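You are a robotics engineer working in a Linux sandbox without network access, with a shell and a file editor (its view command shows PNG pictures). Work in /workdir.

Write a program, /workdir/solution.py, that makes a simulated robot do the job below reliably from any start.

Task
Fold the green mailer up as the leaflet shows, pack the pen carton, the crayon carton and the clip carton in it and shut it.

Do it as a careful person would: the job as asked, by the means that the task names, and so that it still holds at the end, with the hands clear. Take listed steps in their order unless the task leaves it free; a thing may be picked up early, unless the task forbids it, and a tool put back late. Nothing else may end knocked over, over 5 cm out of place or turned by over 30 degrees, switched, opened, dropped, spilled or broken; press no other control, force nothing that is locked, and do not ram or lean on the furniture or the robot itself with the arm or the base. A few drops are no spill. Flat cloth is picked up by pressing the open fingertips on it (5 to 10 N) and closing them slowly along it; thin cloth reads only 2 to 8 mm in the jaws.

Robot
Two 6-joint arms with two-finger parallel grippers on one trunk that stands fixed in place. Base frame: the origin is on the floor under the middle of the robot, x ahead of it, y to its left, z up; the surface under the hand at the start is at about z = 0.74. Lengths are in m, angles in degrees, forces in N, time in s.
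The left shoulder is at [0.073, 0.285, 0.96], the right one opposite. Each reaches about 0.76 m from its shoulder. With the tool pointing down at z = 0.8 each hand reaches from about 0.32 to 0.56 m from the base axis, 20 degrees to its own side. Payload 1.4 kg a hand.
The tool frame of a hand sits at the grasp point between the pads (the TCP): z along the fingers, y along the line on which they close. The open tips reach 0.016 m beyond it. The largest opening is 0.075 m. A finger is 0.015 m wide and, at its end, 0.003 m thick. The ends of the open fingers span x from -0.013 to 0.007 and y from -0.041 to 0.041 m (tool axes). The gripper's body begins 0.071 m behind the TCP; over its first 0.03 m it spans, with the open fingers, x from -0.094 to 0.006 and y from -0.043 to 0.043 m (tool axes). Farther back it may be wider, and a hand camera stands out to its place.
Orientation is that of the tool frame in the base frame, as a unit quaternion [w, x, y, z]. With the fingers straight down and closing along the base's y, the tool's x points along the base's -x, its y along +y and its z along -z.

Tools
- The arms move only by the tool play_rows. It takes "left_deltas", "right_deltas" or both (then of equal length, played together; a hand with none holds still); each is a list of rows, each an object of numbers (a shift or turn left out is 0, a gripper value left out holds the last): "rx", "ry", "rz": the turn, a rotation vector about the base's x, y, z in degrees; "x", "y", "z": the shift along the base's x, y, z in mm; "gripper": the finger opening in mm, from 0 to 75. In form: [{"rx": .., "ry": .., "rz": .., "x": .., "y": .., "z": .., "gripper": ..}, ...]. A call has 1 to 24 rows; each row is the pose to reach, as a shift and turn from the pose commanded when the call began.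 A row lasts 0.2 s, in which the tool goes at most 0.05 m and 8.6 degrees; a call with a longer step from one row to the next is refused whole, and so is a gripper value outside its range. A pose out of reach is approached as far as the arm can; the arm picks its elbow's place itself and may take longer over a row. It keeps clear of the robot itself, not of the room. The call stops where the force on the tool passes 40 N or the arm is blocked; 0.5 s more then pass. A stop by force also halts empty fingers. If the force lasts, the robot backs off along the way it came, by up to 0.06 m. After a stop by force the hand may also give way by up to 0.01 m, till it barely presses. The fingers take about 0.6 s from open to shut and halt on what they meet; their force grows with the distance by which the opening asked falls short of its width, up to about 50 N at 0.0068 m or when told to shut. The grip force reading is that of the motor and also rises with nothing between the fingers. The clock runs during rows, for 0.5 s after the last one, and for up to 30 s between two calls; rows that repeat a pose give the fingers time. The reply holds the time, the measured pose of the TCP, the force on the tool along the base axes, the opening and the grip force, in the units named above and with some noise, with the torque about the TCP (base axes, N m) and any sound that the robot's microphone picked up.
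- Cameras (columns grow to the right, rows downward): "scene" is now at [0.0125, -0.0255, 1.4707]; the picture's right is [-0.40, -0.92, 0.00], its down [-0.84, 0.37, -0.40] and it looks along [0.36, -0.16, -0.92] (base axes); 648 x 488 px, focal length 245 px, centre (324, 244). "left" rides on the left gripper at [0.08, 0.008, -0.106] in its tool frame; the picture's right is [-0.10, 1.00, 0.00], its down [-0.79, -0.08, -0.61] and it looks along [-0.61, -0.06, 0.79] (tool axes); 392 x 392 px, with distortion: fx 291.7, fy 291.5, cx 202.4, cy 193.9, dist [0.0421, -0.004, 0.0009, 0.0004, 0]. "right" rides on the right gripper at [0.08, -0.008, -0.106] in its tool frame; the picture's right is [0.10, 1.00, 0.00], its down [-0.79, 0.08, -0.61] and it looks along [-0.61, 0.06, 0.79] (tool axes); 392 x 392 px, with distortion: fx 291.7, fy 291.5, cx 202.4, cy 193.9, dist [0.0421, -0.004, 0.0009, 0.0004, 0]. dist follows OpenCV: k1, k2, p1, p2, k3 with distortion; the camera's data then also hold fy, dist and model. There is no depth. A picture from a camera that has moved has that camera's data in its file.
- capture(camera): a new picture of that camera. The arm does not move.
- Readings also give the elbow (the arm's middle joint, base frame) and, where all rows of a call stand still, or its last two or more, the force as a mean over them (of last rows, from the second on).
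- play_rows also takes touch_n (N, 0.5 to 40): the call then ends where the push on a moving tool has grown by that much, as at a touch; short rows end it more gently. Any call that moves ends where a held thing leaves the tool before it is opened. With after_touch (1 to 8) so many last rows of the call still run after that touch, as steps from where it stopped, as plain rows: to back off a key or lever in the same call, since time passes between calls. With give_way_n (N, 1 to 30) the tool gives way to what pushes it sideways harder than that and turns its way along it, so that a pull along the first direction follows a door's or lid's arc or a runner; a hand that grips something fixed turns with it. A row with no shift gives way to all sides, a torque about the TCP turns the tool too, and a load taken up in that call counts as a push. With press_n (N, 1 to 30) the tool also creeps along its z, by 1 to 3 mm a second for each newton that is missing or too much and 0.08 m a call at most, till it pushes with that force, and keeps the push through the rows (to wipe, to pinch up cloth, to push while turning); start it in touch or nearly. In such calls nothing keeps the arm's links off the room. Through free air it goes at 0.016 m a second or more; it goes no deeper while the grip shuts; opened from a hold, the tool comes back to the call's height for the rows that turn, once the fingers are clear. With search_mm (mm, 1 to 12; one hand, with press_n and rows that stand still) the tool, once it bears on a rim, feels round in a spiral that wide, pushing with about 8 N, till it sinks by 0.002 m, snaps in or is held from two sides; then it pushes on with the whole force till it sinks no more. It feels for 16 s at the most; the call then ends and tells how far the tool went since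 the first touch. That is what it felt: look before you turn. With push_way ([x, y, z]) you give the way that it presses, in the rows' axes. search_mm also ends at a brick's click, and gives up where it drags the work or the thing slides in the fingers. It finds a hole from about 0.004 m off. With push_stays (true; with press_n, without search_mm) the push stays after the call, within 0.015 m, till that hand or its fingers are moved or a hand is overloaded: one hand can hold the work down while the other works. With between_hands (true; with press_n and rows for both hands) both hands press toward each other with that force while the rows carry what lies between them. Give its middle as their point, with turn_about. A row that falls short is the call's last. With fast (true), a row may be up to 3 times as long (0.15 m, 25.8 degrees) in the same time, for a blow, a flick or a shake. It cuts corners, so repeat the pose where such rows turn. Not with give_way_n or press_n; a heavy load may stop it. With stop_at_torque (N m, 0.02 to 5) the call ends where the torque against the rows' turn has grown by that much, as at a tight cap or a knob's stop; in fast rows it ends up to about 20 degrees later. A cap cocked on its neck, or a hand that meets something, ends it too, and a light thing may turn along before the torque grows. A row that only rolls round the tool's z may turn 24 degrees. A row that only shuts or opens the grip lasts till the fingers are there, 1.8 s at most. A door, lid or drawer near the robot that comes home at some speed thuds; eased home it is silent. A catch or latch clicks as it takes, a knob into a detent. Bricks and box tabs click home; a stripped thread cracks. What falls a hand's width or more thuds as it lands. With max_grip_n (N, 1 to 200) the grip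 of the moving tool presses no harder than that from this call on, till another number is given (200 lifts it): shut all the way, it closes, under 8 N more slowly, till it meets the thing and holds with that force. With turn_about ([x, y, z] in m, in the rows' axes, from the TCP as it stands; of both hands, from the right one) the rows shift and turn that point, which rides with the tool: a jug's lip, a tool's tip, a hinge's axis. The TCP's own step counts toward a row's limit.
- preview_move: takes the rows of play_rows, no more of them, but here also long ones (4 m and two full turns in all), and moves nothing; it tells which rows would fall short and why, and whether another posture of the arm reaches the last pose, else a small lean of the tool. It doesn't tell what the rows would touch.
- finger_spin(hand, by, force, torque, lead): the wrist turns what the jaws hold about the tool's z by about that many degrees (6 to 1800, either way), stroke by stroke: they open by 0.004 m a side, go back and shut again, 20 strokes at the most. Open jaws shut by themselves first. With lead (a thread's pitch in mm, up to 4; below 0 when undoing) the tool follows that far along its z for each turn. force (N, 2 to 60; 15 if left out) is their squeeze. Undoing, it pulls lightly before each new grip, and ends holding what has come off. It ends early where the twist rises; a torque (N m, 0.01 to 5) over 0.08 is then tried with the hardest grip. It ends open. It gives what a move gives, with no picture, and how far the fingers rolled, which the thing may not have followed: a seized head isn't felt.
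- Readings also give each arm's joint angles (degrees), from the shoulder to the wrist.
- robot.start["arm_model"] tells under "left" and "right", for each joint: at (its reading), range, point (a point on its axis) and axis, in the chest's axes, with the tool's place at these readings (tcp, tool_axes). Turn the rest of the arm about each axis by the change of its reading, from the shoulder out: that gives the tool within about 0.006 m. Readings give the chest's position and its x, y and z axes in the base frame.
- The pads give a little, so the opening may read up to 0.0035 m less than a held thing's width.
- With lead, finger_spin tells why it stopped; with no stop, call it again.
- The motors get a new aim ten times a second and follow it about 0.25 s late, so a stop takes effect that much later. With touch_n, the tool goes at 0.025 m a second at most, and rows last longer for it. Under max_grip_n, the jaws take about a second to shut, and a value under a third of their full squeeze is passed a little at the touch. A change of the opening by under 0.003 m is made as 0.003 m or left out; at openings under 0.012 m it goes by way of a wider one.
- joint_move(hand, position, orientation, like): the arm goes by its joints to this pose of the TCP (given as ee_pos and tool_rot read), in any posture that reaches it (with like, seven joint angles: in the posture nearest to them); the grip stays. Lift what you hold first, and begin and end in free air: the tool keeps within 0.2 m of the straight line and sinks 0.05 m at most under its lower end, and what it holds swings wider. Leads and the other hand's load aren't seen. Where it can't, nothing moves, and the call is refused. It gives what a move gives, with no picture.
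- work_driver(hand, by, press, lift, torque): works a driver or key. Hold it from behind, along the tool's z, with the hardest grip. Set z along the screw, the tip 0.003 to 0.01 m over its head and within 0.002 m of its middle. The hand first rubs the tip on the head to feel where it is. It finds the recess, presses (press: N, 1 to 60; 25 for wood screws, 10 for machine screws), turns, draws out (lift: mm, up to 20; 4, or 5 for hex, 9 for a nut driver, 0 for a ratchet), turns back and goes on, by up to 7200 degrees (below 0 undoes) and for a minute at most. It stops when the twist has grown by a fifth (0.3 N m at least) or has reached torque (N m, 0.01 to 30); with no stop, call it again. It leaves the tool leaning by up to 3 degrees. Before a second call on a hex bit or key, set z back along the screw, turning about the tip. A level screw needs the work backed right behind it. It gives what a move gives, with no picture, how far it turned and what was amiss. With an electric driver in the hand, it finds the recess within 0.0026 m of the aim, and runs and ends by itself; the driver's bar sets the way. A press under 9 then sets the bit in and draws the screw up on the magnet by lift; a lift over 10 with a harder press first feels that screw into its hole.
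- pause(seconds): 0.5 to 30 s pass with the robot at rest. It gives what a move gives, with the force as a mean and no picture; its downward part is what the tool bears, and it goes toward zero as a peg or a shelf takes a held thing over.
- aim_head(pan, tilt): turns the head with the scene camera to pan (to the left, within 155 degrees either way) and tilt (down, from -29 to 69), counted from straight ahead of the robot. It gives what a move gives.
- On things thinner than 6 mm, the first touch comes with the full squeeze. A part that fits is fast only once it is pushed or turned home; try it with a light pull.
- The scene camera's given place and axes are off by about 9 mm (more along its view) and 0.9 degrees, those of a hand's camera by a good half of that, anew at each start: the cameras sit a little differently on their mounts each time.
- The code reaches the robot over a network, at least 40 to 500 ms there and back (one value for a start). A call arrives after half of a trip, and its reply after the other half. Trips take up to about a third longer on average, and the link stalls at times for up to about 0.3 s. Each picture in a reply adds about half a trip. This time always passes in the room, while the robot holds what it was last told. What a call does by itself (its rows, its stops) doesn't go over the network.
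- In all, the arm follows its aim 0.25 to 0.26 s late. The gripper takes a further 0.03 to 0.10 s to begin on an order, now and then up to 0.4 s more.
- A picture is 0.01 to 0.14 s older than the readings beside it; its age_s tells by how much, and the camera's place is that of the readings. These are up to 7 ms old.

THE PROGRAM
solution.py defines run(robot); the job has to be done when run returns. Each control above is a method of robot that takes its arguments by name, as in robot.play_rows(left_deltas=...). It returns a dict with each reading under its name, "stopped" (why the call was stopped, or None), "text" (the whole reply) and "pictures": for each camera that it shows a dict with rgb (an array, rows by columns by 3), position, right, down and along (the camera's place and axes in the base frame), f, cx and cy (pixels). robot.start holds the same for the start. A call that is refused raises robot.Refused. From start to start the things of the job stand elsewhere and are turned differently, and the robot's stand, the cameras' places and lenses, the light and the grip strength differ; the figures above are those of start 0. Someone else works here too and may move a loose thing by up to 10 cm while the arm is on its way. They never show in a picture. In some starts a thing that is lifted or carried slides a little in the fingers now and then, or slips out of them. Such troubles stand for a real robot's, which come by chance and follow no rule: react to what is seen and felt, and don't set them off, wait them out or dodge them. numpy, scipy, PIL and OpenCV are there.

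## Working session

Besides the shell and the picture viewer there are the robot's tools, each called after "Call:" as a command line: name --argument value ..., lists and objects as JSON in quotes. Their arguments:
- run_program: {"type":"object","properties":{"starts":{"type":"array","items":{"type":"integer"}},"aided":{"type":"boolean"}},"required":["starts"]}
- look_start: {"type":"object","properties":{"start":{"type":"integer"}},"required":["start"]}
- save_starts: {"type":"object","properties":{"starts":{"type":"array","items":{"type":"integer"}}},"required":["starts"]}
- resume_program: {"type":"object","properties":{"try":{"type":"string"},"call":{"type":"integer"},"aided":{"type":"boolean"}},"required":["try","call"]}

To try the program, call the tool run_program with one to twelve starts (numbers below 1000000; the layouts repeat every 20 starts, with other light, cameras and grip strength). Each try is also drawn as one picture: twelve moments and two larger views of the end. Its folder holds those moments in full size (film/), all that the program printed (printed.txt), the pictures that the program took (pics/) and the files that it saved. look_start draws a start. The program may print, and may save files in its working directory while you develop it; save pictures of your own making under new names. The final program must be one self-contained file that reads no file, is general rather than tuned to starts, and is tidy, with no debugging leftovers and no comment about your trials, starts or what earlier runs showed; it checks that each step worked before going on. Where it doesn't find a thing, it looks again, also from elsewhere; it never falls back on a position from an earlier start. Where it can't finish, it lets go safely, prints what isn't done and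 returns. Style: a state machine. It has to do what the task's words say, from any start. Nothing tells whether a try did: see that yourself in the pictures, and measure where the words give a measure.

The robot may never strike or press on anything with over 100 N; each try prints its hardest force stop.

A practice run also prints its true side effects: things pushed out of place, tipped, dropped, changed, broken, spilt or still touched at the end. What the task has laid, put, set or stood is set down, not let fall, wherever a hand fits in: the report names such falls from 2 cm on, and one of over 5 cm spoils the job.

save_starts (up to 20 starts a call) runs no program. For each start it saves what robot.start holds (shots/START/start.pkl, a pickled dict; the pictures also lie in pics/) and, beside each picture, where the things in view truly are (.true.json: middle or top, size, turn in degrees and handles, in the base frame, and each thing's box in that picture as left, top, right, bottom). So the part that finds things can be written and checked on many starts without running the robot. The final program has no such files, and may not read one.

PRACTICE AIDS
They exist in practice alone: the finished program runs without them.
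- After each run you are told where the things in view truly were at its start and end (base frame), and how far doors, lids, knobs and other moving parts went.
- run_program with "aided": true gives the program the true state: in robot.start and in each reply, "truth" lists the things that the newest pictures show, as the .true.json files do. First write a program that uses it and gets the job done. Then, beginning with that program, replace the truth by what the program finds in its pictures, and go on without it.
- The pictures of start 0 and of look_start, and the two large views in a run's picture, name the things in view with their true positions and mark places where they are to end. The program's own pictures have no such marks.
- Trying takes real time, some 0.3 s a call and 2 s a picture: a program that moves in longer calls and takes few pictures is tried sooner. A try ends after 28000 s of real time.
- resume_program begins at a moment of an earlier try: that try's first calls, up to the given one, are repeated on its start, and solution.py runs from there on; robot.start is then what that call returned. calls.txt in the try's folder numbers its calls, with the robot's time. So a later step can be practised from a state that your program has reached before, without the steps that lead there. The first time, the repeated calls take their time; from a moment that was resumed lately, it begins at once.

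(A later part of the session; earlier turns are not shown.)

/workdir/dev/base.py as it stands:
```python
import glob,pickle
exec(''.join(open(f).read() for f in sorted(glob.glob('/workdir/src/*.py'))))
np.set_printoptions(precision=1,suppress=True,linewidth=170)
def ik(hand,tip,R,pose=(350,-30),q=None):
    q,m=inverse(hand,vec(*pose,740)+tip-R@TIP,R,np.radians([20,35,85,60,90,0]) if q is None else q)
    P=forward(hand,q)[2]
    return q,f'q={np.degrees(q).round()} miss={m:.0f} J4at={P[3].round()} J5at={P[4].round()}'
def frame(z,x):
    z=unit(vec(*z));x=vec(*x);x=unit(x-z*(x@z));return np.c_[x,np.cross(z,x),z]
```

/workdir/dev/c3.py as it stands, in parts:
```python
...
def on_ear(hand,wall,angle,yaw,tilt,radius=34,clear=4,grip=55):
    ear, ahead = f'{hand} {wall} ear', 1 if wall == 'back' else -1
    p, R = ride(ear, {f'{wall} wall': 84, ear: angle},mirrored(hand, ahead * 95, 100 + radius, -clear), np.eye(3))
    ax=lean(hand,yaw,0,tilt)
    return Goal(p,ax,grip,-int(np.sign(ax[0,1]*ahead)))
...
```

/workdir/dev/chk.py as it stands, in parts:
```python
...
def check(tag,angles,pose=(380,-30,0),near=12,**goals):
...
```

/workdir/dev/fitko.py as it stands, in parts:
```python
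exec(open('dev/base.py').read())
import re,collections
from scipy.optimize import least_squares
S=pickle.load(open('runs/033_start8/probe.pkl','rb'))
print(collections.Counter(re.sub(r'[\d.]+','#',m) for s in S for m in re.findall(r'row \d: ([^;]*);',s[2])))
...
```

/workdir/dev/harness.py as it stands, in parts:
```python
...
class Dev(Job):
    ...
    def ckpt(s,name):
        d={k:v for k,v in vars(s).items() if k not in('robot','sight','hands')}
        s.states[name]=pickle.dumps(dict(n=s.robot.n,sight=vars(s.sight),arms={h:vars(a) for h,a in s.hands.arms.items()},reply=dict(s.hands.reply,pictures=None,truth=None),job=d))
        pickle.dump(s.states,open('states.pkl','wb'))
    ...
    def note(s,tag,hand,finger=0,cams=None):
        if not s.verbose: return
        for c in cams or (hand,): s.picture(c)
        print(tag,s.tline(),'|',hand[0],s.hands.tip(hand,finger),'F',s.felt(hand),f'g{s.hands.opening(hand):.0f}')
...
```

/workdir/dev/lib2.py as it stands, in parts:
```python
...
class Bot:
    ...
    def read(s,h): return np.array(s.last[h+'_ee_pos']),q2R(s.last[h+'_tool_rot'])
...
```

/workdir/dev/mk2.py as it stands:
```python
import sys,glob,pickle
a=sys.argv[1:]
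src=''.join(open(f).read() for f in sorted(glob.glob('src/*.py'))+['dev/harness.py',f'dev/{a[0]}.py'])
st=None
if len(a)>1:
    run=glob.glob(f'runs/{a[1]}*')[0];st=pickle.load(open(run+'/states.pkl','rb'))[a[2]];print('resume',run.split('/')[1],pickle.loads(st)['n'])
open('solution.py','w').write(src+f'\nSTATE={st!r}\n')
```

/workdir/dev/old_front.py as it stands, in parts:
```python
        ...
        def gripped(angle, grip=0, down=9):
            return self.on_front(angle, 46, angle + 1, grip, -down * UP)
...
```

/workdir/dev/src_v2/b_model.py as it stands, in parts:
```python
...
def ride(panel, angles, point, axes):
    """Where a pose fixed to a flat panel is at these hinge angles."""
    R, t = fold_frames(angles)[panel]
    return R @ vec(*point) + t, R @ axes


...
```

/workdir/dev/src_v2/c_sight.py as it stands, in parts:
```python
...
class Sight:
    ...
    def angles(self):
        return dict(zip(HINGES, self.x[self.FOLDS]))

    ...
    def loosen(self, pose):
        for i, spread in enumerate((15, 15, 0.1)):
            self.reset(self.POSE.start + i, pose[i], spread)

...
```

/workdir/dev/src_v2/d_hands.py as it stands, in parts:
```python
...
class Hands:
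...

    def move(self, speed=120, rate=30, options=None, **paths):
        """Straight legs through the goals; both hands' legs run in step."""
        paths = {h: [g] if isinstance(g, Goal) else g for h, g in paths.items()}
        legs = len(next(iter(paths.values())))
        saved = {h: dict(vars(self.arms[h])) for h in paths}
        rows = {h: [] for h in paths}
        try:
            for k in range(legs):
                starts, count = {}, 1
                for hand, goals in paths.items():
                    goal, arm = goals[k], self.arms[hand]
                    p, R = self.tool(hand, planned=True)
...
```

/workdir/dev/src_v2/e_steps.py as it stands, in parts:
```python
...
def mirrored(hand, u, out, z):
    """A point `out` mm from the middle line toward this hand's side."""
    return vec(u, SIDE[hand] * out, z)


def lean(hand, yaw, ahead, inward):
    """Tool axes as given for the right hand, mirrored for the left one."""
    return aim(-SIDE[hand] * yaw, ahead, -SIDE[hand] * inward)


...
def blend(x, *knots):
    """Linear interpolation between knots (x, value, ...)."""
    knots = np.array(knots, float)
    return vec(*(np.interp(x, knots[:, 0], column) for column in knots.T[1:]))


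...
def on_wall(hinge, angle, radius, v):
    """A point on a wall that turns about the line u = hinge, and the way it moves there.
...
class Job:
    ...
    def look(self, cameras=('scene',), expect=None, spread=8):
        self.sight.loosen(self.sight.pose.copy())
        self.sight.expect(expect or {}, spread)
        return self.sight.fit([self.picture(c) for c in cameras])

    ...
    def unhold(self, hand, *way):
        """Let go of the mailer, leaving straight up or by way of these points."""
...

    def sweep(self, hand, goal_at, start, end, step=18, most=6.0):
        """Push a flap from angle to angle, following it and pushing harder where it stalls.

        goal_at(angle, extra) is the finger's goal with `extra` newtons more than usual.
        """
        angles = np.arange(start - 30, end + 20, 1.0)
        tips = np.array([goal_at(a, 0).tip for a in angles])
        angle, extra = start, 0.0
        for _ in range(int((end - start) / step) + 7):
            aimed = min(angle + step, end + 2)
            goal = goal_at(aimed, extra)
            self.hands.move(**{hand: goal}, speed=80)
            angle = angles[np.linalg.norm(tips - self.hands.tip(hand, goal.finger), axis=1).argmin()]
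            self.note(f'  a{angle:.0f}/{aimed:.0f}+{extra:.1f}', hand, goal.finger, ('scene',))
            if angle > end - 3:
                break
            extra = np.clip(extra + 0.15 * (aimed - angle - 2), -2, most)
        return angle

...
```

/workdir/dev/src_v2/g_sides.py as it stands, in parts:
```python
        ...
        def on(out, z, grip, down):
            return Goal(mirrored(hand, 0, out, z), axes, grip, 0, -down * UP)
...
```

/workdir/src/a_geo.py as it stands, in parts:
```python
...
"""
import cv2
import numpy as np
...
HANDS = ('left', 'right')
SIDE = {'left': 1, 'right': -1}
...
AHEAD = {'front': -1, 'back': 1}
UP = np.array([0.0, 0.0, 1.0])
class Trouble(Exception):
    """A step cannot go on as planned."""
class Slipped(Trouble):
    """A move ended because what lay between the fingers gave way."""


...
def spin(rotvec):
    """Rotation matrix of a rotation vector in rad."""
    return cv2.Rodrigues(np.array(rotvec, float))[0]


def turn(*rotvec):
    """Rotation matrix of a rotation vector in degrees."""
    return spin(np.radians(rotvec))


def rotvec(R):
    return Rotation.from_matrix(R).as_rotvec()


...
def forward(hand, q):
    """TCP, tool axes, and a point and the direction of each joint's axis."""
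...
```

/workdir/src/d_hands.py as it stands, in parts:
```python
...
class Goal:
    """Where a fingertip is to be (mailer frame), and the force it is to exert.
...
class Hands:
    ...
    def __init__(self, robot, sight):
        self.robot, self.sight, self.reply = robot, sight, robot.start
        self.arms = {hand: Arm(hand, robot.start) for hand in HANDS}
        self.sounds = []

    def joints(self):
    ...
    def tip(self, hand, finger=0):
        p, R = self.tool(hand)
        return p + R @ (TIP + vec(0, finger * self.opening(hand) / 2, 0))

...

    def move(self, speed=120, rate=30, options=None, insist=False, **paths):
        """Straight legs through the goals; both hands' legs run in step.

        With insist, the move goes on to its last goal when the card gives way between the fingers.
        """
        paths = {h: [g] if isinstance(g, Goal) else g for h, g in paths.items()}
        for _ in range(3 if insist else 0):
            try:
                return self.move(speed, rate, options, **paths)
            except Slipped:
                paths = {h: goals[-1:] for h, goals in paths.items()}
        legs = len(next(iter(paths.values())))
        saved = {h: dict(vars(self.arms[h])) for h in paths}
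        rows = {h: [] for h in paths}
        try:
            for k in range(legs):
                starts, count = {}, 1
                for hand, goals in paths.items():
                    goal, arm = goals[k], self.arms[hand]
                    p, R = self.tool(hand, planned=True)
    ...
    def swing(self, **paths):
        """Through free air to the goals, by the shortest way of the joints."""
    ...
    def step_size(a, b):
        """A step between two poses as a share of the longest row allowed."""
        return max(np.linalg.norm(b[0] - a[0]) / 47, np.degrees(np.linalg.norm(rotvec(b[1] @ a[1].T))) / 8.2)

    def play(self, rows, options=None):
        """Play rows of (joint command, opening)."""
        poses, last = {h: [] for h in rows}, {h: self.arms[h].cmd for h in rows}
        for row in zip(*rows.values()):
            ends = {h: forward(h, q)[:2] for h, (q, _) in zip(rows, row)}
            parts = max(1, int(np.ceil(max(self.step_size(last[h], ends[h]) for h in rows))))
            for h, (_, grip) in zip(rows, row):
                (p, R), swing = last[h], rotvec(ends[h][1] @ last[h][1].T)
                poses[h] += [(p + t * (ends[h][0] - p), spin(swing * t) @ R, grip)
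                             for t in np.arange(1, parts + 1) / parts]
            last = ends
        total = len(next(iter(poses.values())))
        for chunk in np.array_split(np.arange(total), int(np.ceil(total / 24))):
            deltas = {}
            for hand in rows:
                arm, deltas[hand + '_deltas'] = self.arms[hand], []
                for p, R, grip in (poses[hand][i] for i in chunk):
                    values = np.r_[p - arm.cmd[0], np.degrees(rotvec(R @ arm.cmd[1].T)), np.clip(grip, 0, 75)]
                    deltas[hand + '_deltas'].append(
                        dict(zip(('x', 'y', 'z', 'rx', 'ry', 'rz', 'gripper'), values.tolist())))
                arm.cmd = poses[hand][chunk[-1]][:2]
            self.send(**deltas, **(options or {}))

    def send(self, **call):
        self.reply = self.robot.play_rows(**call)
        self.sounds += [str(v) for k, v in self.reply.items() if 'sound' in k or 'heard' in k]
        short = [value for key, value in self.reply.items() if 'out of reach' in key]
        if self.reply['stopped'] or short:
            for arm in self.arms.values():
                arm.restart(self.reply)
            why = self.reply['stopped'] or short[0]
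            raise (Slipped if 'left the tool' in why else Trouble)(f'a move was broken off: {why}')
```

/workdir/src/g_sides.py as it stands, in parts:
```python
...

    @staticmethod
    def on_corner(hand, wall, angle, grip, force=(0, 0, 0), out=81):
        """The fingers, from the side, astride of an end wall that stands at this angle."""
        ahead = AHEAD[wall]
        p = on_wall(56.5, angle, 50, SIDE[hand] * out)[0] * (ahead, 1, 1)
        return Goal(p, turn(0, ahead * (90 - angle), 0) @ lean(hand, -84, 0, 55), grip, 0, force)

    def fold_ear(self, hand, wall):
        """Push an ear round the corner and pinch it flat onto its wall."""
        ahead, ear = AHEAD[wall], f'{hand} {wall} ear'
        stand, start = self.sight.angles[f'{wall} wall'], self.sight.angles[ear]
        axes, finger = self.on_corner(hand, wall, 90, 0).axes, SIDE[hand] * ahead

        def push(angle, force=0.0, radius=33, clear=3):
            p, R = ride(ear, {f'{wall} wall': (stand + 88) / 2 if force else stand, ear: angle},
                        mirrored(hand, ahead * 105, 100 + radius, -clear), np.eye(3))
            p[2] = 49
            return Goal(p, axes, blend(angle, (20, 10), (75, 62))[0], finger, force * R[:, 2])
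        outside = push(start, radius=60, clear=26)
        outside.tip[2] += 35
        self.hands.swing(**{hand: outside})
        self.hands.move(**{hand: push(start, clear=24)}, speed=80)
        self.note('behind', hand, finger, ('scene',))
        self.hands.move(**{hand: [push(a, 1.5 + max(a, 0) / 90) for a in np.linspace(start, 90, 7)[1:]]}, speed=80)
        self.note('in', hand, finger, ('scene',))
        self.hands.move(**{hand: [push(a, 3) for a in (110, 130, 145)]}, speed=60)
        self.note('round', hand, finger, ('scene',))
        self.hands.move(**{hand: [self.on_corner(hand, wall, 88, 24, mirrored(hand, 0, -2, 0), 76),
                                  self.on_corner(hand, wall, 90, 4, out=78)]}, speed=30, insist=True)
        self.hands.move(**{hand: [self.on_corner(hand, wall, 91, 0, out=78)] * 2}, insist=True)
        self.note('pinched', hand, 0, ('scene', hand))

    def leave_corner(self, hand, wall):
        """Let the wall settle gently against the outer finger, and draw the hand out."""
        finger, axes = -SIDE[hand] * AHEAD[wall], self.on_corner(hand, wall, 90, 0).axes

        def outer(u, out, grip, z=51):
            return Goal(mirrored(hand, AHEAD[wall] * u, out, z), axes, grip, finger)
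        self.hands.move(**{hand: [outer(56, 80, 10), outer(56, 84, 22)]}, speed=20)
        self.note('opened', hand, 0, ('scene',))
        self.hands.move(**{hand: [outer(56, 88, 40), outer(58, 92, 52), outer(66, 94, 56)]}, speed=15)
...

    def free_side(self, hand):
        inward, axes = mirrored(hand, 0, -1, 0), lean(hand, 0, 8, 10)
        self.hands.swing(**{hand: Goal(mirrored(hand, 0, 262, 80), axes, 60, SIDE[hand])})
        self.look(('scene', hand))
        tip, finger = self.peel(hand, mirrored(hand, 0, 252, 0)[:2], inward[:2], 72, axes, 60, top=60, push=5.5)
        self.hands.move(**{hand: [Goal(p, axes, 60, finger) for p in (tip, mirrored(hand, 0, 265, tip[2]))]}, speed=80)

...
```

View /workdir/v/a.png

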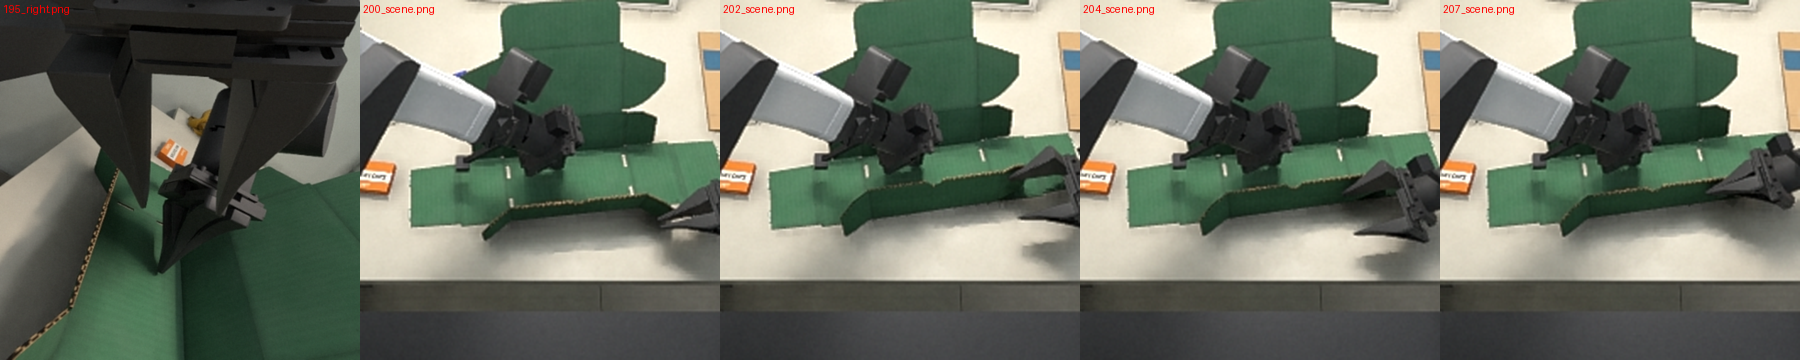

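```bash
cd /workdir
python - <<'E'
s=open('src/g_sides.py').read()
i=s.index("    @staticmethod\n    def on_corner");k=s.index("    def free_side")
s=s[:i]+'''    @staticmethod
    def on_front(angle, grip, down=0.0, off=0.0):
        """The left hand's near pad on the front wall's outer face, from above."""
        p, n = on_wall(-56.5, 180 - angle, 46, 63)
        return Goal(p + (1.5 + off) * n, turn(0, angle - 90, 0) @ lean('left', 90, 0, 26), grip, -1, -down * UP)

    def grip_front(self):
        stand = self.sight.angles['front wall']
        astride, above = self.on_front(stand, 44, off=18), self.on_front(stand, 44, off=18)
        above.tip -= 70 * above.axes[:, 2]
        self.hands.swing(left=above)
        self.hands.move(left=astride, speed=60)
        self.hands.move(left=[self.on_front(stand, 12, off=4), self.on_front(stand, 0, 4)], speed=25)
        self.hands.move(left=self.on_front(86, 0, 10))
        self.note('gripped', 'left', -1, ('scene',))

    def leave_front(self):
        clear = self.on_front(88, 30, off=12)
        clear.tip -= 60 * clear.axes[:, 2]
        self.hands.move(left=[self.on_front(88, 0), self.on_front(88, 30, off=12), clear], speed=60, insist=True)

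    @staticmethod
    def on_corner(hand, wall, angle, grip, force=(0, 0, 0), out=80, off=0.0):
        """The fingers, from the side, astride of an end wall; the outer pad is `off` mm from it."""
        ahead = AHEAD[wall]
        p, n = on_wall(56.5, angle, 50, SIDE[hand] * out)
        axes = turn(0, ahead * min(90 - angle, 10), 0) @ lean(hand, -84, 0, 55)
        return Goal((p - (1.5 + off) * n) * (ahead, 1, 1), axes, grip, -SIDE[hand] * ahead, force)

    def grip_back(self):
        """Take the back wall by its left end, and stand it upright."""
        stand = self.sight.angles['back wall']
        self.hands.swing(left=self.on_corner('left', 'back', stand, 60, out=190, off=30))
        self.hands.move(left=self.on_corner('left', 'back', stand, 60, out=84, off=30), speed=80)
        self.note('astride', 'left', -1, ('scene', 'left'))
        self.hands.move(left=[self.on_corner('left', 'back', 82, 24, out=84),
                              self.on_corner('left', 'back', 88, 0, -3 * UP, 84)], speed=40, insist=True)
        self.hands.move(left=self.on_corner('left', 'back', 91, 0, -10 * UP, 84))
        self.note('gripped', 'left', -1, ('scene', 'left'))

    def fold_ear(self, hand, wall):
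        """Push an ear round the corner and pinch it flat onto its wall, which is held upright."""
        ahead, ear = AHEAD[wall], f'{hand} {wall} ear'
        start, axes = self.sight.angles[ear], self.on_corner(hand, wall, 90, 0).axes

        def push(angle, force=0.0, radius=33, clear=3):
            p, R = ride(ear, {f'{wall} wall': 88, ear: angle}, mirrored(hand, ahead * 105, 100 + radius, -clear), np.eye(3))
            return Goal(p, axes, blend(angle, (20, 10), (75, 58))[0], SIDE[hand] * ahead, force * R[:, 2])
        outside = push(start, radius=60, clear=26)
        outside.tip[2] += 35
        self.hands.swing(**{hand: outside})
        self.hands.move(**{hand: push(start, clear=24)}, speed=80)
        self.hands.move(**{hand: [push(a, 1.5 + max(a, 0) / 90) for a in np.linspace(start, 90, 7)[1:]]}, speed=80)
        self.note('in', hand, SIDE[hand] * ahead, ('scene',))
        self.hands.move(**{hand: [push(a, 3) for a in (110, 130, 145)]}, speed=60)
        self.note('round', hand, SIDE[hand] * ahead, ('scene',))
        self.hands.move(**{hand: [self.on_corner(hand, wall, 88, 24, mirrored(hand, 0, -2, 0), 76),
                                  self.on_corner(hand, wall, 89, 4)]}, speed=30, insist=True)
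        self.hands.move(**{hand: [self.on_corner(hand, wall, 89, 0)] * 2}, insist=True)
        self.note('pinched', hand, 0, ('scene', hand))

    def leave_corner(self, hand, wall):
        """Draw the hand out sideways, the outer finger keeping the wall upright to the last."""
        self.hands.move(**{hand: [self.on_corner(hand, wall, 91, 12), self.on_corner(hand, wall, 91, 34, out=86)]},
                        speed=25, insist=True)
        self.note('opened', hand, 0, ('scene',))
        self.hands.move(**{hand: self.on_corner(hand, wall, 90, 44, out=112)}, speed=25)
        self.hands.move(**{hand: self.on_corner(hand, wall, 90, 44, out=180)})

'''+s[k:]
open('src/g_sides.py','w').write(s)
E
cat > dev/w6.py <<'E'
def job(j):
    j.unhold('left');j.look();j.grip_front();j.look();j.ckpt('gf')
    j.fold_ear('right','front');j.ckpt('rf');j.leave_front();j.look();j.grip_back();j.look();j.ckpt('gb')
    j.leave_corner('right','front');j.look(('scene','right'));j.ckpt('rfout')
    j.fold_ear('right','back');j.ckpt('rb');j.leave_corner('right','back');j.look(('scene','right'));j.ckpt('rbout')
E
python dev/mk2.py w6 071 flat
cat > dev/k13.py <<'E'
exec(open('dev/chk.py').read())
J=Job.__new__(Job)
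A={'front wall':88,'back wall':90,'lid':-13}
for pose in ((398,-51,7),(385,-35,0),(360,-35,0),(370,0,0)):
  for h in HANDS:
    check(f'{pose} {h} out',A,pose,1,**{h:J.on_corner(h,'back',70,60,out=190,off=30)})
    check(f'{pose} {h} ear',A,pose,1,**{h:Goal(mirrored(h,83,160,84),lean(h,-84,0,55),10)})
    check(f'{pose} {h} fear',A,pose,1,**{h:Goal(mirrored(h,-115,135,84),lean(h,-84,0,55),10)})
E
python dev/k13.py
```

```text
resume 071_start8 163
(398, -51, 7) left out: [l bodyz9]
(398, -51, 7) left ear: [l]
(398, -51, 7) left fear: [l IK 4.]: [ 17.  22. 162. -33.  41. 118.]]
(398, -51, 7) right out: [r IK 8.]: [-12.  84.  37.  88.  42.  55.]]
(398, -51, 7) right ear: [r]
(398, -51, 7) right fear: [r]
(385, -35, 0) left out: [l bodyz9]
(385, -35, 0) left ear: [l]
(385, -35, 0) left fear: [l]
(385, -35, 0) right out: [r bodyz9]
(385, -35, 0) right ear: [r]
(385, -35, 0) right fear: [r]
(360, -35, 0) left out: [l bodyz9]
(360, -35, 0) left ear: [l]
(360, -35, 0) left fear: [l robot37]
(360, -35, 0) right out: [r bodyz9]
(360, -35, 0) right ear: [r]
(360, -35, 0) right fear: [r robot18]
(370, 0, 0) left out: [l bodyz9]
(370, 0, 0) left ear: [l]
(370, 0, 0) left fear: [l]
(370, 0, 0) right out: [r bodyz9]
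(370, 0, 0) right ear: [r]
(370, 0, 0) right fear: [r robot28]
```

```bash
cd /workdir; python - <<'E'
s=open('src/g_sides.py').read()
s=s.replace("""        axes = turn(0, ahead * min(90 - angle, 10), 0) @ lean(hand, -84, 0, 55)
        return Goal((p - (1.5 + off) * n) * (ahead, 1, 1), axes,""","""        p = (p - (1.5 + off) * n) * (ahead, 1, 0) + 51 * UP
        axes = turn(0, ahead * min(90 - angle, 4), 0) @ lean(hand, -84, 0, 55)
        return Goal(p, axes,""")
s=s.replace("""        self.hands.move(left=self.on_front(86, 0, 10))
""","""        self.carry('left', self.on_front(86, 0), (376, -30, 0))
        self.hands.move(left=self.on_front(86, 0, 10))
""")
open('src/g_sides.py','w').write(s)
s=open('src/e_steps.py').read()
s=s.replace("    def sweep(self",'''    def carry(self, hand, grasp, pose):
        """Slide the mailer to this pose with the hand that has it in this grasp."""
        self.sight.loosen(pose)
        self.hands.move(**{hand: grasp}, speed=60, rate=15)

    def sweep(self''')
open('src/e_steps.py','w').write(s)
E
python dev/mk2.py w6 071 flat
```

```text
resume 071_start8 163
```

Call:
resume_program --try "071_start8" --call 163 --aided true

```text
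start 8: the program ran to its end; ended at 312 s after 62 calls; force stops 0; side effects: pen mailer back is still touched; pen mailer left back ear is still touched; picture: runs/073_start8/film.png
truly, at the start (base frame, m): green mailer middle [0.373, -0.047, 0.741], turned -86.0 degrees; pen carton middle [0.566, 0.187, 0.748], turned -64.0 degrees; green mailer inside top [0.377, -0.047, 0.743], turned -86.0 degrees; crayon carton middle [0.404, 0.281, 0.748], turned -97.0 degrees; clip carton middle [0.422, -0.38, 0.749], turned -116.0 degrees; green mailer right front ear middle [0.291, -0.179, 0.741], turned to -0.0 degrees (shut 90.0, open 0.0); green mailer front wall middle [0.28, -0.054, 0.741], turned to 0.0 degrees (shut 90.0, open 0.0); green mailer right outer wall middle [0.383, -0.187, 0.741], turned to -0.0 degrees (shut 90.0, open 0.0); green mailer right wall top middle [0.386, -0.226, 0.741], turned to 0.0 degrees (shut 90.0, open 0.0); green mailer right inner wall middle [0.389, -0.265, 0.741], turned to 0.0 degrees (shut 90.0, open 0.0); green mailer right back ear middle [0.473, -0.165, 0.741], turned to 0.0 degrees (shut 90.0, open 0.0); green mailer back wall middle [0.466, -0.04, 0.741], turned to -0.0 degrees (shut 90.0, open 0.0); green mailer left front ear middle [0.272, 0.071, 0.741], turned to -0.0 degrees (shut 90.0, open 0.0); green mailer left outer wall middle [0.363, 0.093, 0.741], turned to -0.0 degrees (shut 90.0, open 0.0); green mailer right lid wing middle [0.565, -0.152, 0.741], turned to 0.0 degrees (shut 90.0, open 0.0); green mailer left back ear middle [0.455, 0.085, 0.741], turned to 0.0 degrees (shut 90.0, open 0.0)
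truly, at the end (base frame, m): green mailer middle [0.364, -0.043, 0.742], turned -93.0 degrees; pen carton middle [0.566, 0.187, 0.748], turned -64.0 degrees; green mailer inside top [0.368, -0.043, 0.743], turned -93.0 degrees; crayon carton middle [0.401, 0.27, 0.748], turned -94.0 degrees; clip carton middle [0.422, -0.38, 0.749], turned -116.0 degrees; green mailer left back ear middle [0.424, 0.08, 0.776], turned to 1.6 degrees (shut 90.0, open 0.0); green mailer right back ear middle [0.407, -0.17, 0.777], turned to 9.2 degrees (shut 90.0, open 0.0); green mailer left lid wing middle [0.43, 0.073, 0.868], turned to 1.3 degrees (shut 90.0, open 0.0); green mailer right wall top middle [0.355, -0.222, 0.742], turned to 0.1 degrees (shut 90.0, open 0.0); green mailer left outer wall middle [0.371, 0.097, 0.742], turned to 0.2 degrees (shut 90.0, open 0.0); green mailer right inner wall middle [0.352, -0.261, 0.742], turned to 0.0 degrees (shut 90.0, open 0.0); green mailer right outer wall middle [0.357, -0.182, 0.742], turned to 0.0 degrees (shut 90.0, open 0.0); green mailer back wall middle [0.418, -0.045, 0.778], turned to 94.2 degrees (shut 90.0, open 0.0); green mailer right lid wing middle [0.409, -0.162, 0.87], turned to 20.1 degrees (shut 90.0, open 0.0); green mailer left wall top middle [0.373, 0.137, 0.742], turned to -0.1 degrees (shut 90.0, open 0.0); green mailer lid middle [0.424, -0.045, 0.869], turned to -13.5 degrees (shut 90.0, open 0.0)
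truly, parts that move: green mailer right front ear turns from 90 (shut) to 0 (open) degrees: -0 at the start, -50.8 to 172 on the way, 103 at the end; green mailer front wall turns from 90 (shut) to 0 (open) degrees: 0 at the start, 0 to 93.1 on the way, 93.1 at the end; green mailer right outer wall turns from 90 (shut) to 0 (open) degrees: -0 at the start, -0.1 to 0.2 on the way, 0 at the end; green mailer right wall top turns from 90 (shut) to 0 (open) degrees: 0 at the start, 0 to 0.1 on the way, 0.1 at the end; green mailer right inner wall turns from 90 (shut) to 0 (open) degrees: 0 at the start, 0 to 0 on the way, 0 at the end; green mailer right back ear turns from 90 (shut) to 0 (open) degrees: 0 at the start, -1 to 21.8 on the way, 9.2 at the end; green mailer back wall turns from 90 (shut) to 0 (open) degrees: -0 at the start, -0 to 95.6 on the way, 94.2 at the end; green mailer left front ear turns from 90 (shut) to 0 (open) degrees: -0 at the start, -33.9 to -0 on the way, -33.6 at the end
  look bw=70 fw=80 lfe=-34 lid=-13 rfe=-33 rlw=20 @394,-47,7 | est [386.6 -34.5   8.9] 0.92 
gripped bw=69 fw=86 lfe=-34 lid=-13 rfe=-33 rlw=20 @383,-46,-3 | l [-64.3  63.   46.1] F [-0.2  0.6 -6.6] g2
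  look bw=69 fw=86 lfe=-34 lid=-13 rfe=-33 rlw=20 @383,-46,-3 | est [376.  -33.2  -0.7] 0.93 tf~-3
in bw=69 fw=86 lfe=-34 rfe=87 @388,-40,-1 | r [ -28.4 -101.1   55.9] F [ 0.2  2.1 -1. ] g58
round bw=69 fw=86 lfe=-34 rfe=158 @387,-40,-1 | r [-45.6 -74.2  51.5] F [-1.7  2.9 -1.4] g58
pinched bw=68 fw=85 lfe=-34 rfe=172 @389,-41,-1 | r [-52.5 -77.6  53.8] F [-1.2 -3.3  0.5] g5
  look bw=68 fw=84 lfe=-34 rfe=172 @380,-40,3 | est [373.3 -27.5   4.8] 0.91 lid~-12 tf~-3 rlw~21
astride bw=68 fw=84 lid=-13 rfe=172 @379,-39,4 | l [102.3  83.8  50.4] F [ 0.  -0.2 -0.3] g61
gripped bw=93 fw=84 lbe=-4 lfe=-34 lid=-13 rfe=172 @382,-40,2 | l [54.9 84.  46. ] F [ 0.3 -0.5 -4.8] g3
  look bw=93 fw=84 lbe=-4 lfe=-34 lid=-13 rfe=172 @382,-40,2 | est [375.3 -28.    4.2] 0.96 tf~-2 rlw~20
opened bw=94 fw=93 lbe=-2 rfe=131 rlw=20 @381,-39,1 | r [-44.9 -82.   54. ] F [-0.7 -3.5  0.9] g33
  look bw=94 lbe=-2 lid=-13 rfe=104 rlw=20 @380,-39,1 | est [372.9 -27.2   2.5] 0.84 fw~90 tf~-2 lfe~-33
in bw=95 lbe=2 lid=-13 rbe=21 rfe=103 rlw=20 @371,-35,-3 | r [  34.2 -110.8   49.4] F [-1.4  5.7 -0.3] g58
round bw=95 lbe=2 lfe=-34 lid=-13 rbe=10 rfe=103 rlw=21 @373,-35,-2 | r [ 49.7 -74.9  56.1] F [0.3 1.5 0.1] g58
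pinched bw=95 lfe=-34 lid=-13 rbe=10 rfe=103 rlw=20 @374,-36,-2 | r [ 59.8 -78.8  54.2] F [ 0.8 -0.5 -0.2] g0
opened bw=96 lbe=3 lfe=-34 lid=-13 rbe=11 rfe=103 rlw=20 @366,-37,-4 | r [ 52.7 -85.3  56.6] F [-2.9 -2.4  0.4] g33
  look bw=94 lbe=2 lid=-14 rbe=9 rlw=20 @364,-43,-3 | est [356.9 -31.9  -1. ] 0.96 fw~89 tf~-2 lfe~-33 rfe~103
```

```bash
cd /workdir; python - <<'E'
s=open('src/g_sides.py').read()
s=s.replace("self.on_front(86, 0)","self.on_front(83, 0)").replace("self.on_front(86, 0, 10)","self.on_front(83, 0, 10)")
s=s.replace("""        clear = self.on_front(88, 30, off=12)""","""        clear = self.on_front(83, 30, off=12)""").replace("[self.on_front(88, 0), self.on_front(88, 30, off=12), clear]","[self.on_front(83, 0), self.on_front(83, 30, off=12), clear]")
s=s.replace("""[self.on_corner('left', 'back', 82, 24, out=84),
                              self.on_corner('left', 'back', 88, 0, -3 * UP, 84)]""","""[self.on_corner('left', 'back', 76, 24, out=84, off=3),
                              self.on_corner('left', 'back', 81, 0, -3 * UP, 84)]""").replace("self.on_corner('left', 'back', 91, 0, -10 * UP, 84)","self.on_corner('left', 'back', 81, 0, -10 * UP, 84)")
s=s.replace("min(90 - angle, 4)","min(90 - angle, 7)")
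s=s.replace("{f'{wall} wall': 88, ear: angle}","{f'{wall} wall': 84, ear: angle}")
s=s.replace("""self.on_corner(hand, wall, 88, 24, mirrored(hand, 0, -2, 0), 76),
                                  self.on_corner(hand, wall, 89, 4)]""","""self.on_corner(hand, wall, 83, 24, mirrored(hand, 0, -2, 0), 76),
                                  self.on_corner(hand, wall, 83, 4)]""").replace("[self.on_corner(hand, wall, 89, 0)] * 2","[self.on_corner(hand, wall, 83, 0, -8 * UP)] * 2")
i=s.index("    def leave_corner");k=s.index("    def free_side")
s=s[:i]+'''    def leave_corner(self, hand, wall, stand=83):
        """Draw the hand out sideways, the outer finger keeping the wall at this angle to the last."""
        self.hands.move(**{hand: [self.on_corner(hand, wall, stand, 0), self.on_corner(hand, wall, stand, 12),
                                  self.on_corner(hand, wall, stand, 34, out=86)]}, speed=25, insist=True)
        self.hands.move(**{hand: self.on_corner(hand, wall, stand, 44, out=112)}, speed=25)
        self.hands.move(**{hand: self.on_corner(hand, wall, stand, 44, out=150)})

    def leave_back(self):
        self.hands.move(left=[self.on_corner('left', 'back', 81, 0, out=84), self.on_corner('left', 'back', 81, 30, out=84, off=13),
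                              self.on_corner('left', 'back', 81, 30, out=185, off=13)], speed=80, insist=True)

'''+s[k:]
open('src/g_sides.py','w').write(s)
E
cat > dev/w6.py <<'E'
def job(j):
    j.verbose=False
    j.unhold('left');j.look();j.grip_front();j.look();j.ckpt('gf')
    j.fold_ear('right','front');j.leave_front();j.look();j.ckpt('rf');j.verbose=True
    j.fold_ear('left','front');j.leave_corner('left','front');j.look();j.ckpt('lf')
    j.grip_back();j.leave_corner('right','front',91);j.look();j.ckpt('gb')
    j.fold_ear('right','back');j.leave_back();j.look();j.ckpt('rb')
    j.fold_ear('left','back');j.leave_corner('right','back');j.look(('scene','right'));j.ckpt('ears')
E
python dev/mk2.py w6 071 flat
```

```text
resume 071_start8 163
```

Call:
resume_program --try "071_start8" --call 163 --aided true

```text
start 8: the program ran to its end; ended at 277 s after 27 calls; force stops 0; side effects: pen mailer front is still touched; pen mailer right front ear is still touched; pen mailer left front ear is still touched; picture: runs/074_start8/film.png
truly, at the start (base frame, m): green mailer middle [0.373, -0.047, 0.741], turned -86.0 degrees; pen carton middle [0.566, 0.187, 0.748], turned -64.0 degrees; green mailer inside top [0.377, -0.047, 0.743], turned -86.0 degrees; crayon carton middle [0.404, 0.281, 0.748], turned -97.0 degrees; clip carton middle [0.422, -0.38, 0.749], turned -116.0 degrees; green mailer right front ear middle [0.291, -0.179, 0.741], turned to -0.0 degrees (shut 90.0, open 0.0); green mailer front wall middle [0.28, -0.054, 0.741], turned to 0.0 degrees (shut 90.0, open 0.0); green mailer right outer wall middle [0.383, -0.187, 0.741], turned to -0.0 degrees (shut 90.0, open 0.0); green mailer right wall top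 middle [0.386, -0.226, 0.741], turned to 0.0 degrees (shut 90.0, open 0.0); green mailer right inner wall middle [0.389, -0.265, 0.741], turned to 0.0 degrees (shut 90.0, open 0.0); green mailer right back ear middle [0.473, -0.165, 0.741], turned to 0.0 degrees (shut 90.0, open 0.0); green mailer back wall middle [0.466, -0.04, 0.741], turned to -0.0 degrees (shut 90.0, open 0.0); green mailer left front ear middle [0.272, 0.071, 0.741], turned to -0.0 degrees (shut 90.0, open 0.0); green mailer left outer wall middle [0.363, 0.093, 0.741], turned to -0.0 degrees (shut 90.0, open 0.0); green mailer right lid wing middle [0.565, -0.152, 0.741], turned to 0.0 degrees (shut 90.0, open 0.0); green mailer left back ear middle [0.455, 0.085, 0.741], turned to 0.0 degrees (shut 90.0, open 0.0)
truly, at the end (base frame, m): green mailer middle [0.372, -0.034, 0.744], turned -85.0 degrees; pen carton middle [0.566, 0.187, 0.748], turned -64.0 degrees; green mailer inside top [0.376, -0.034, 0.745], turned -85.0 degrees; crayon carton middle [0.404, 0.281, 0.748], turned -97.0 degrees; green mailer right front ear middle [0.319, -0.115, 0.778], turned to 172.0 degrees (shut 90.0, open 0.0); green mailer left front ear middle [0.277, 0.068, 0.776], turned to -64.6 degrees (shut 90.0, open 0.0); green mailer front wall middle [0.309, -0.04, 0.779], turned to 78.5 degrees (shut 90.0, open 0.0); green mailer right outer wall middle [0.385, -0.173, 0.742], turned to 1.1 degrees (shut 90.0, open 0.0); green mailer right wall top middle [0.388, -0.213, 0.742], turned to 0.0 degrees (shut 90.0, open 0.0); green mailer left outer wall middle [0.359, 0.105, 0.746], turned to -0.0 degrees (shut 90.0, open 0.0); green mailer right back ear middle [0.454, -0.153, 0.773], turned to -0.9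 degrees (shut 90.0, open 0.0); green mailer right inner wall middle [0.392, -0.252, 0.742], turned to -0.0 degrees (shut 90.0, open 0.0); green mailer back wall middle [0.443, -0.028, 0.777], turned to 67.4 degrees (shut 90.0, open 0.0); green mailer left back ear middle [0.431, 0.096, 0.778], turned to -0.9 degrees (shut 90.0, open 0.0); green mailer right lid wing middle [0.492, -0.143, 0.858], turned to 19.9 degrees (shut 90.0, open 0.0); green mailer lid middle [0.489, -0.025, 0.855], turned to -13.4 degrees (shut 90.0, open 0.0)
truly, parts that move: green mailer right front ear turns from 90 (shut) to 0 (open) degrees: -0 at the start, -41.1 to 172 on the way, 172 at the end; green mailer front wall turns from 90 (shut) to 0 (open) degrees: 0 at the start, 0 to 83.3 on the way, 78.5 at the end; green mailer right outer wall turns from 90 (shut) to 0 (open) degrees: -0 at the start, -0 to 1.1 on the way, 1.1 at the end; green mailer right wall top turns from 90 (shut) to 0 (open) degrees: 0 at the start, 0 to 0 on the way, 0 at the end; green mailer right inner wall turns from 90 (shut) to 0 (open) degrees: 0 at the start, 0 to 0 on the way, -0 at the end; green mailer right back ear turns from 90 (shut) to 0 (open) degrees: 0 at the start, -1 to 0 on the way, -0.9 at the end; green mailer back wall turns from 90 (shut) to 0 (open) degrees: -0 at the start, -0 to 69.7 on the way, 67.4 at the end; green mailer left front ear turns from 90 (shut) to 0 (open) degrees: -0 at the start, -69.6 to -0 on the way, -64.6 at the end
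  look bw=70 fw=80 lfe=-34 lid=-13 rfe=-33 rlw=20 @394,-47,7 | est [386.6 -34.5   8.9] 0.92 
  look bw=69 fw=83 lfe=-34 lid=-13 rfe=-32 rlw=20 @381,-42,-3 | est [374.2 -30.8  -1.1] 0.82 tf~-3
  look bw=68 fw=79 lfe=-31 rfe=172 @378,-38,2 | est [371.2 -26.2   4.5] 0.9 lid~-12 tf~-4 rlw~21
  !! 190 {'stopped in row 3 (left hand)': 'the held thing left the tool; the commanded pose is now the measured one'}
TROUBLE a move was broken off: stopped in row 3 (left hand): the held thing left the tool; the commanded pose is now the measured one
```

```bash
cd /workdir; tail -8 runs/074*/calls.txt | cut -c1-250; ls runs/074*/film | head -20
```

```text
183 263.3 s play_rows
184 264.6 s play_rows
185 266.7 s play_rows
186 268.1 s play_rows
187 270.9 s play_rows
188 271.0 s capture
189 274.9 s play_rows
190 276.5 s play_rows
00_232s.png
01_232s.png
02_242s.png
03_242s.png
04_252s.png
05_252s.png
06_267s.png
07_267s.png
08_271s.png
09_271s.png
10_277s.png
11_277s.png
```

View /workdir/runs/074_start8/film.png

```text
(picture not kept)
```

```bash
cd /workdir; python - <<'E'
s=open('src/d_hands.py').read()
s=s.replace('''    def move(self, speed=120, rate=30, options=None, insist=False, **paths):
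        """Straight legs through the goals; both hands' legs run in step.

        With insist, the move goes on to its last goal when the card gives way between the fingers.
        """
        paths = {h: [g] if isinstance(g, Goal) else g for h, g in paths.items()}
        for _ in range(3 if insist else 0):
            try:
                return self.move(speed, rate, options, **paths)
            except Slipped:
                paths = {h: goals[-1:] for h, goals in paths.items()}
''','''    def move(self, speed=120, rate=30, options=None, **paths):
        """Straight legs through the goals; both hands' legs run in step."""
        paths = {h: [g] if isinstance(g, Goal) else g for h, g in paths.items()}
''')
i=s.index("    def play(self");k=s.index("    def send(self")
s=s[:i]+'''    def play(self, rows, options=None):
        """Play rows of (joint command, opening).

        Card that gives way between the fingers stops the call and slackens both
        arms; unless a load is carried, the rest of the rows is then played on.
        """
        poses = {h: [(*forward(h, q)[:2], grip) for q, grip in row] for h, row in rows.items()}
        for _ in range(4):
            wanted = {h: dict(vars(arm)) for h, arm in self.arms.items()}
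            poses, done = self.subdivide(poses), 0
            total = len(next(iter(poses.values())))
            try:
                for chunk in np.array_split(np.arange(total), int(np.ceil(total / 24))):
                    self.send(**{h + '_deltas': self.deltas(h, [poses[h][i] for i in chunk]) for h in poses},
                              **(options or {}))
                    done += len(chunk)
                return
            except Slipped as stop:
                if self.carrying:
                    raise
                done = min(done + stop.row - 1, total - 1)
                poses = {h: row[done:] for h, row in poses.items()}
                for hand, arm in self.arms.items():
                    if wanted[hand]['pressing'] is None:
                        poses.setdefault(hand, [(*wanted[hand]['cmd'], arm.grip)] * (total - done))
                        vars(arm).update(wanted[hand], cmd=arm.cmd)
        raise Trouble('the card keeps slipping in the fingers')

    def subdivide(self, poses):
        """The same path, in steps that one row may take."""
        steps, last = {h: [] for h in poses}, {h: self.arms[h].cmd for h in poses}
        for row in zip(*poses.values()):
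            ends = dict(zip(poses, row))
            parts = max(1, int(np.ceil(max(self.step_size(last[h], ends[h]) for h in poses))))
            for h, (p_end, R_end, grip) in ends.items():
                p, R = last[h][:2]
                steps[h] += [(p + t * (p_end - p), spin(rotvec(R_end @ R.T) * t) @ R, grip)
                             for t in np.arange(1, parts + 1) / parts]
            last = ends
        return steps

    def deltas(self, hand, poses):
        """Rows for these poses, counted from the pose last commanded."""
        (p0, R0), self.arms[hand].cmd = self.arms[hand].cmd, poses[-1][:2]
        return [dict(zip(('x', 'y', 'z', 'rx', 'ry', 'rz', 'gripper'),
                         np.r_[p - p0, np.degrees(rotvec(R @ R0.T)), np.clip(grip, 0, 75)].tolist()))
                for p, R, grip in poses]

'''+s[k:]
s=s.replace('''            raise (Slipped if 'left the tool' in why else Trouble)(f'a move was broken off: {why}')''','''            if 'left the tool' in why:
                rows = re.findall(r'stopped in row (\\d+)', ' '.join(self.reply))
                raise Slipped(int(rows[0]) if rows else 1)
            raise Trouble(f'a move was broken off: {why}')''')
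s=s.replace("        self.sounds = []\n","        self.sounds, self.carrying = [], False\n")
open('src/d_hands.py','w').write(s)
s=open('src/a_geo.py').read()
s=s.replace('''    """A move ended because what lay between the fingers gave way."""
''','''    """A move ended in this row because what lay between the fingers gave way."""

    def __init__(self, row):
        super().__init__('what was held has left the fingers')
        self.row = row
''').replace("import cv2","import re\n\nimport cv2")
open('src/a_geo.py','w').write(s)
s=open('src/g_sides.py').read()
s=s.replace(", insist=True","")
a=s.index("        outside = push(start, radius=60");b=s.index("        self.hands.move(**{hand: [push(a, 1.5")
s=s[:a]+'''        behind = push(start)
        behind.tip[0] = ahead * (max(ahead * push(start, radius=r).tip[0] for r in (0, 51)) + 27)
        self.hands.swing(**{hand: [Goal(behind.tip + mirrored(hand, 0, 35, z), axes, 0) for z in (80, 30)]})
        self.hands.move(**{hand: behind}, speed=80)
'''+s[b:]
s=s.replace("blend(angle, (20, 10), (75, 58))[0]","blend(angle, (20, 0), (75, 58))[0]")
s=s.replace("def push(angle, force=0.0, radius=33, clear=3):","def push(angle, force=0.0, radius=33):").replace("100 + radius, -clear)","100 + radius, -3)")
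open('src/g_sides.py','w').write(s)
E
sed -i 's/    j.unhold(.left.);j.look();j.grip_front();j.look();j.ckpt(.gf.)//; s/    j.fold_ear(.right.,.front.);j.leave_front();j.look();j.ckpt(.rf.);j.verbose=True/    j.verbose=True/' dev/w6.py; python dev/mk2.py w6 074 rf
```

```text
resume 074_start8 188
```

Call:
resume_program --try "074_start8" --call 188 --aided true

```text
start 8: the program ran to its end; ended at 283 s after 5 calls; force stops 0; side effects: pen mailer front is still touched; pen mailer right front ear is still touched; pen mailer left front ear is still touched; picture: runs/075_start8/film.png
truly, at the start (base frame, m): green mailer middle [0.373, -0.047, 0.741], turned -86.0 degrees; pen carton middle [0.566, 0.187, 0.748], turned -64.0 degrees; green mailer inside top [0.377, -0.047, 0.743], turned -86.0 degrees; crayon carton middle [0.404, 0.281, 0.748], turned -97.0 degrees; clip carton middle [0.422, -0.38, 0.749], turned -116.0 degrees; green mailer right front ear middle [0.291, -0.179, 0.741], turned to -0.0 degrees (shut 90.0, open 0.0); green mailer front wall middle [0.28, -0.054, 0.741], turned to 0.0 degrees (shut 90.0, open 0.0); green mailer right outer wall middle [0.383, -0.187, 0.741], turned to -0.0 degrees (shut 90.0, open 0.0); green mailer right wall top middle [0.386, -0.226, 0.741], turned to 0.0 degrees (shut 90.0, open 0.0); green mailer right inner wall middle [0.389, -0.265, 0.741], turned to 0.0 degrees (shut 90.0, open 0.0); green mailer right back ear middle [0.473, -0.165, 0.741], turned to 0.0 degrees (shut 90.0, open 0.0); green mailer back wall middle [0.466, -0.04, 0.741], turned to -0.0 degrees (shut 90.0, open 0.0); green mailer left front ear middle [0.272, 0.071, 0.741], turned to -0.0 degrees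 (shut 90.0, open 0.0); green mailer left outer wall middle [0.363, 0.093, 0.741], turned to -0.0 degrees (shut 90.0, open 0.0); green mailer right lid wing middle [0.565, -0.152, 0.741], turned to 0.0 degrees (shut 90.0, open 0.0); green mailer left back ear middle [0.455, 0.085, 0.741], turned to 0.0 degrees (shut 90.0, open 0.0)
truly, at the end (base frame, m): green mailer middle [0.379, -0.039, 0.741], turned -88.0 degrees; pen carton middle [0.566, 0.187, 0.748], turned -64.0 degrees; green mailer inside top [0.383, -0.039, 0.743], turned -88.0 degrees; crayon carton middle [0.404, 0.281, 0.748], turned -97.0 degrees; green mailer right front ear middle [0.322, -0.116, 0.777], turned to 172.0 degrees (shut 90.0, open 0.0); green mailer left front ear middle [0.337, 0.058, 0.781], turned to 92.2 degrees (shut 90.0, open 0.0); green mailer left outer wall middle [0.374, 0.101, 0.742], turned to 0.0 degrees (shut 90.0, open 0.0); green mailer front wall middle [0.316, -0.042, 0.777], turned to 78.7 degrees (shut 90.0, open 0.0); green mailer right outer wall middle [0.384, -0.179, 0.742], turned to 0.0 degrees (shut 90.0, open 0.0); green mailer left wall top middle [0.373, 0.14, 0.742], turned to -0.0 degrees (shut 90.0, open 0.0); green mailer right wall top middle [0.386, -0.219, 0.742], turned to 0.0 degrees (shut 90.0, open 0.0); green mailer left inner wall middle [0.372, 0.18, 0.742], turned to -0.0 degrees (shut 90.0, open 0.0); green mailer left back ear middle [0.445, 0.088, 0.774], turned to -0.9 degrees (shut 90.0, open 0.0); green mailer right back ear middle [0.454, -0.162, 0.774], turned to -0.9 degrees (shut 90.0, open 0.0); green mailer right inner wall middle [0.387, -0.258, 0.742], turned to -0.0 degrees (shut 90.0, open 0.0); green mailer back wall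 middle [0.45, -0.037, 0.775], turned to 67.6 degrees (shut 90.0, open 0.0)
truly, parts that move: green mailer right front ear turns from 90 (shut) to 0 (open) degrees: -0 at the start, -41.1 to 172 on the way, 172 at the end; green mailer front wall turns from 90 (shut) to 0 (open) degrees: 0 at the start, 0 to 83.3 on the way, 78.7 at the end; green mailer right outer wall turns from 90 (shut) to 0 (open) degrees: -0 at the start, -0 to -0 on the way, 0 at the end; green mailer right wall top turns from 90 (shut) to 0 (open) degrees: 0 at the start, 0 to 0 on the way, 0 at the end; green mailer right inner wall turns from 90 (shut) to 0 (open) degrees: 0 at the start, 0 to 0 on the way, -0 at the end; green mailer right back ear turns from 90 (shut) to 0 (open) degrees: 0 at the start, -1 to 0 on the way, -0.9 at the end; green mailer back wall turns from 90 (shut) to 0 (open) degrees: -0 at the start, -0 to 69.7 on the way, 67.6 at the end; green mailer left front ear turns from 90 (shut) to 0 (open) degrees: -0 at the start, -33.9 to 92.2 on the way, 92.2 at the end
in bw=68 fw=79 lfe=92 rfe=172 @379,-39,2 | l [-32.2 103.5  52.8] F [ 1.  -4.2 -1. ] g58
TROUBLE the left hand cannot reach [-34.  82.  53.]: [ 17.  36. 150. -34.  40. 118.]
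```

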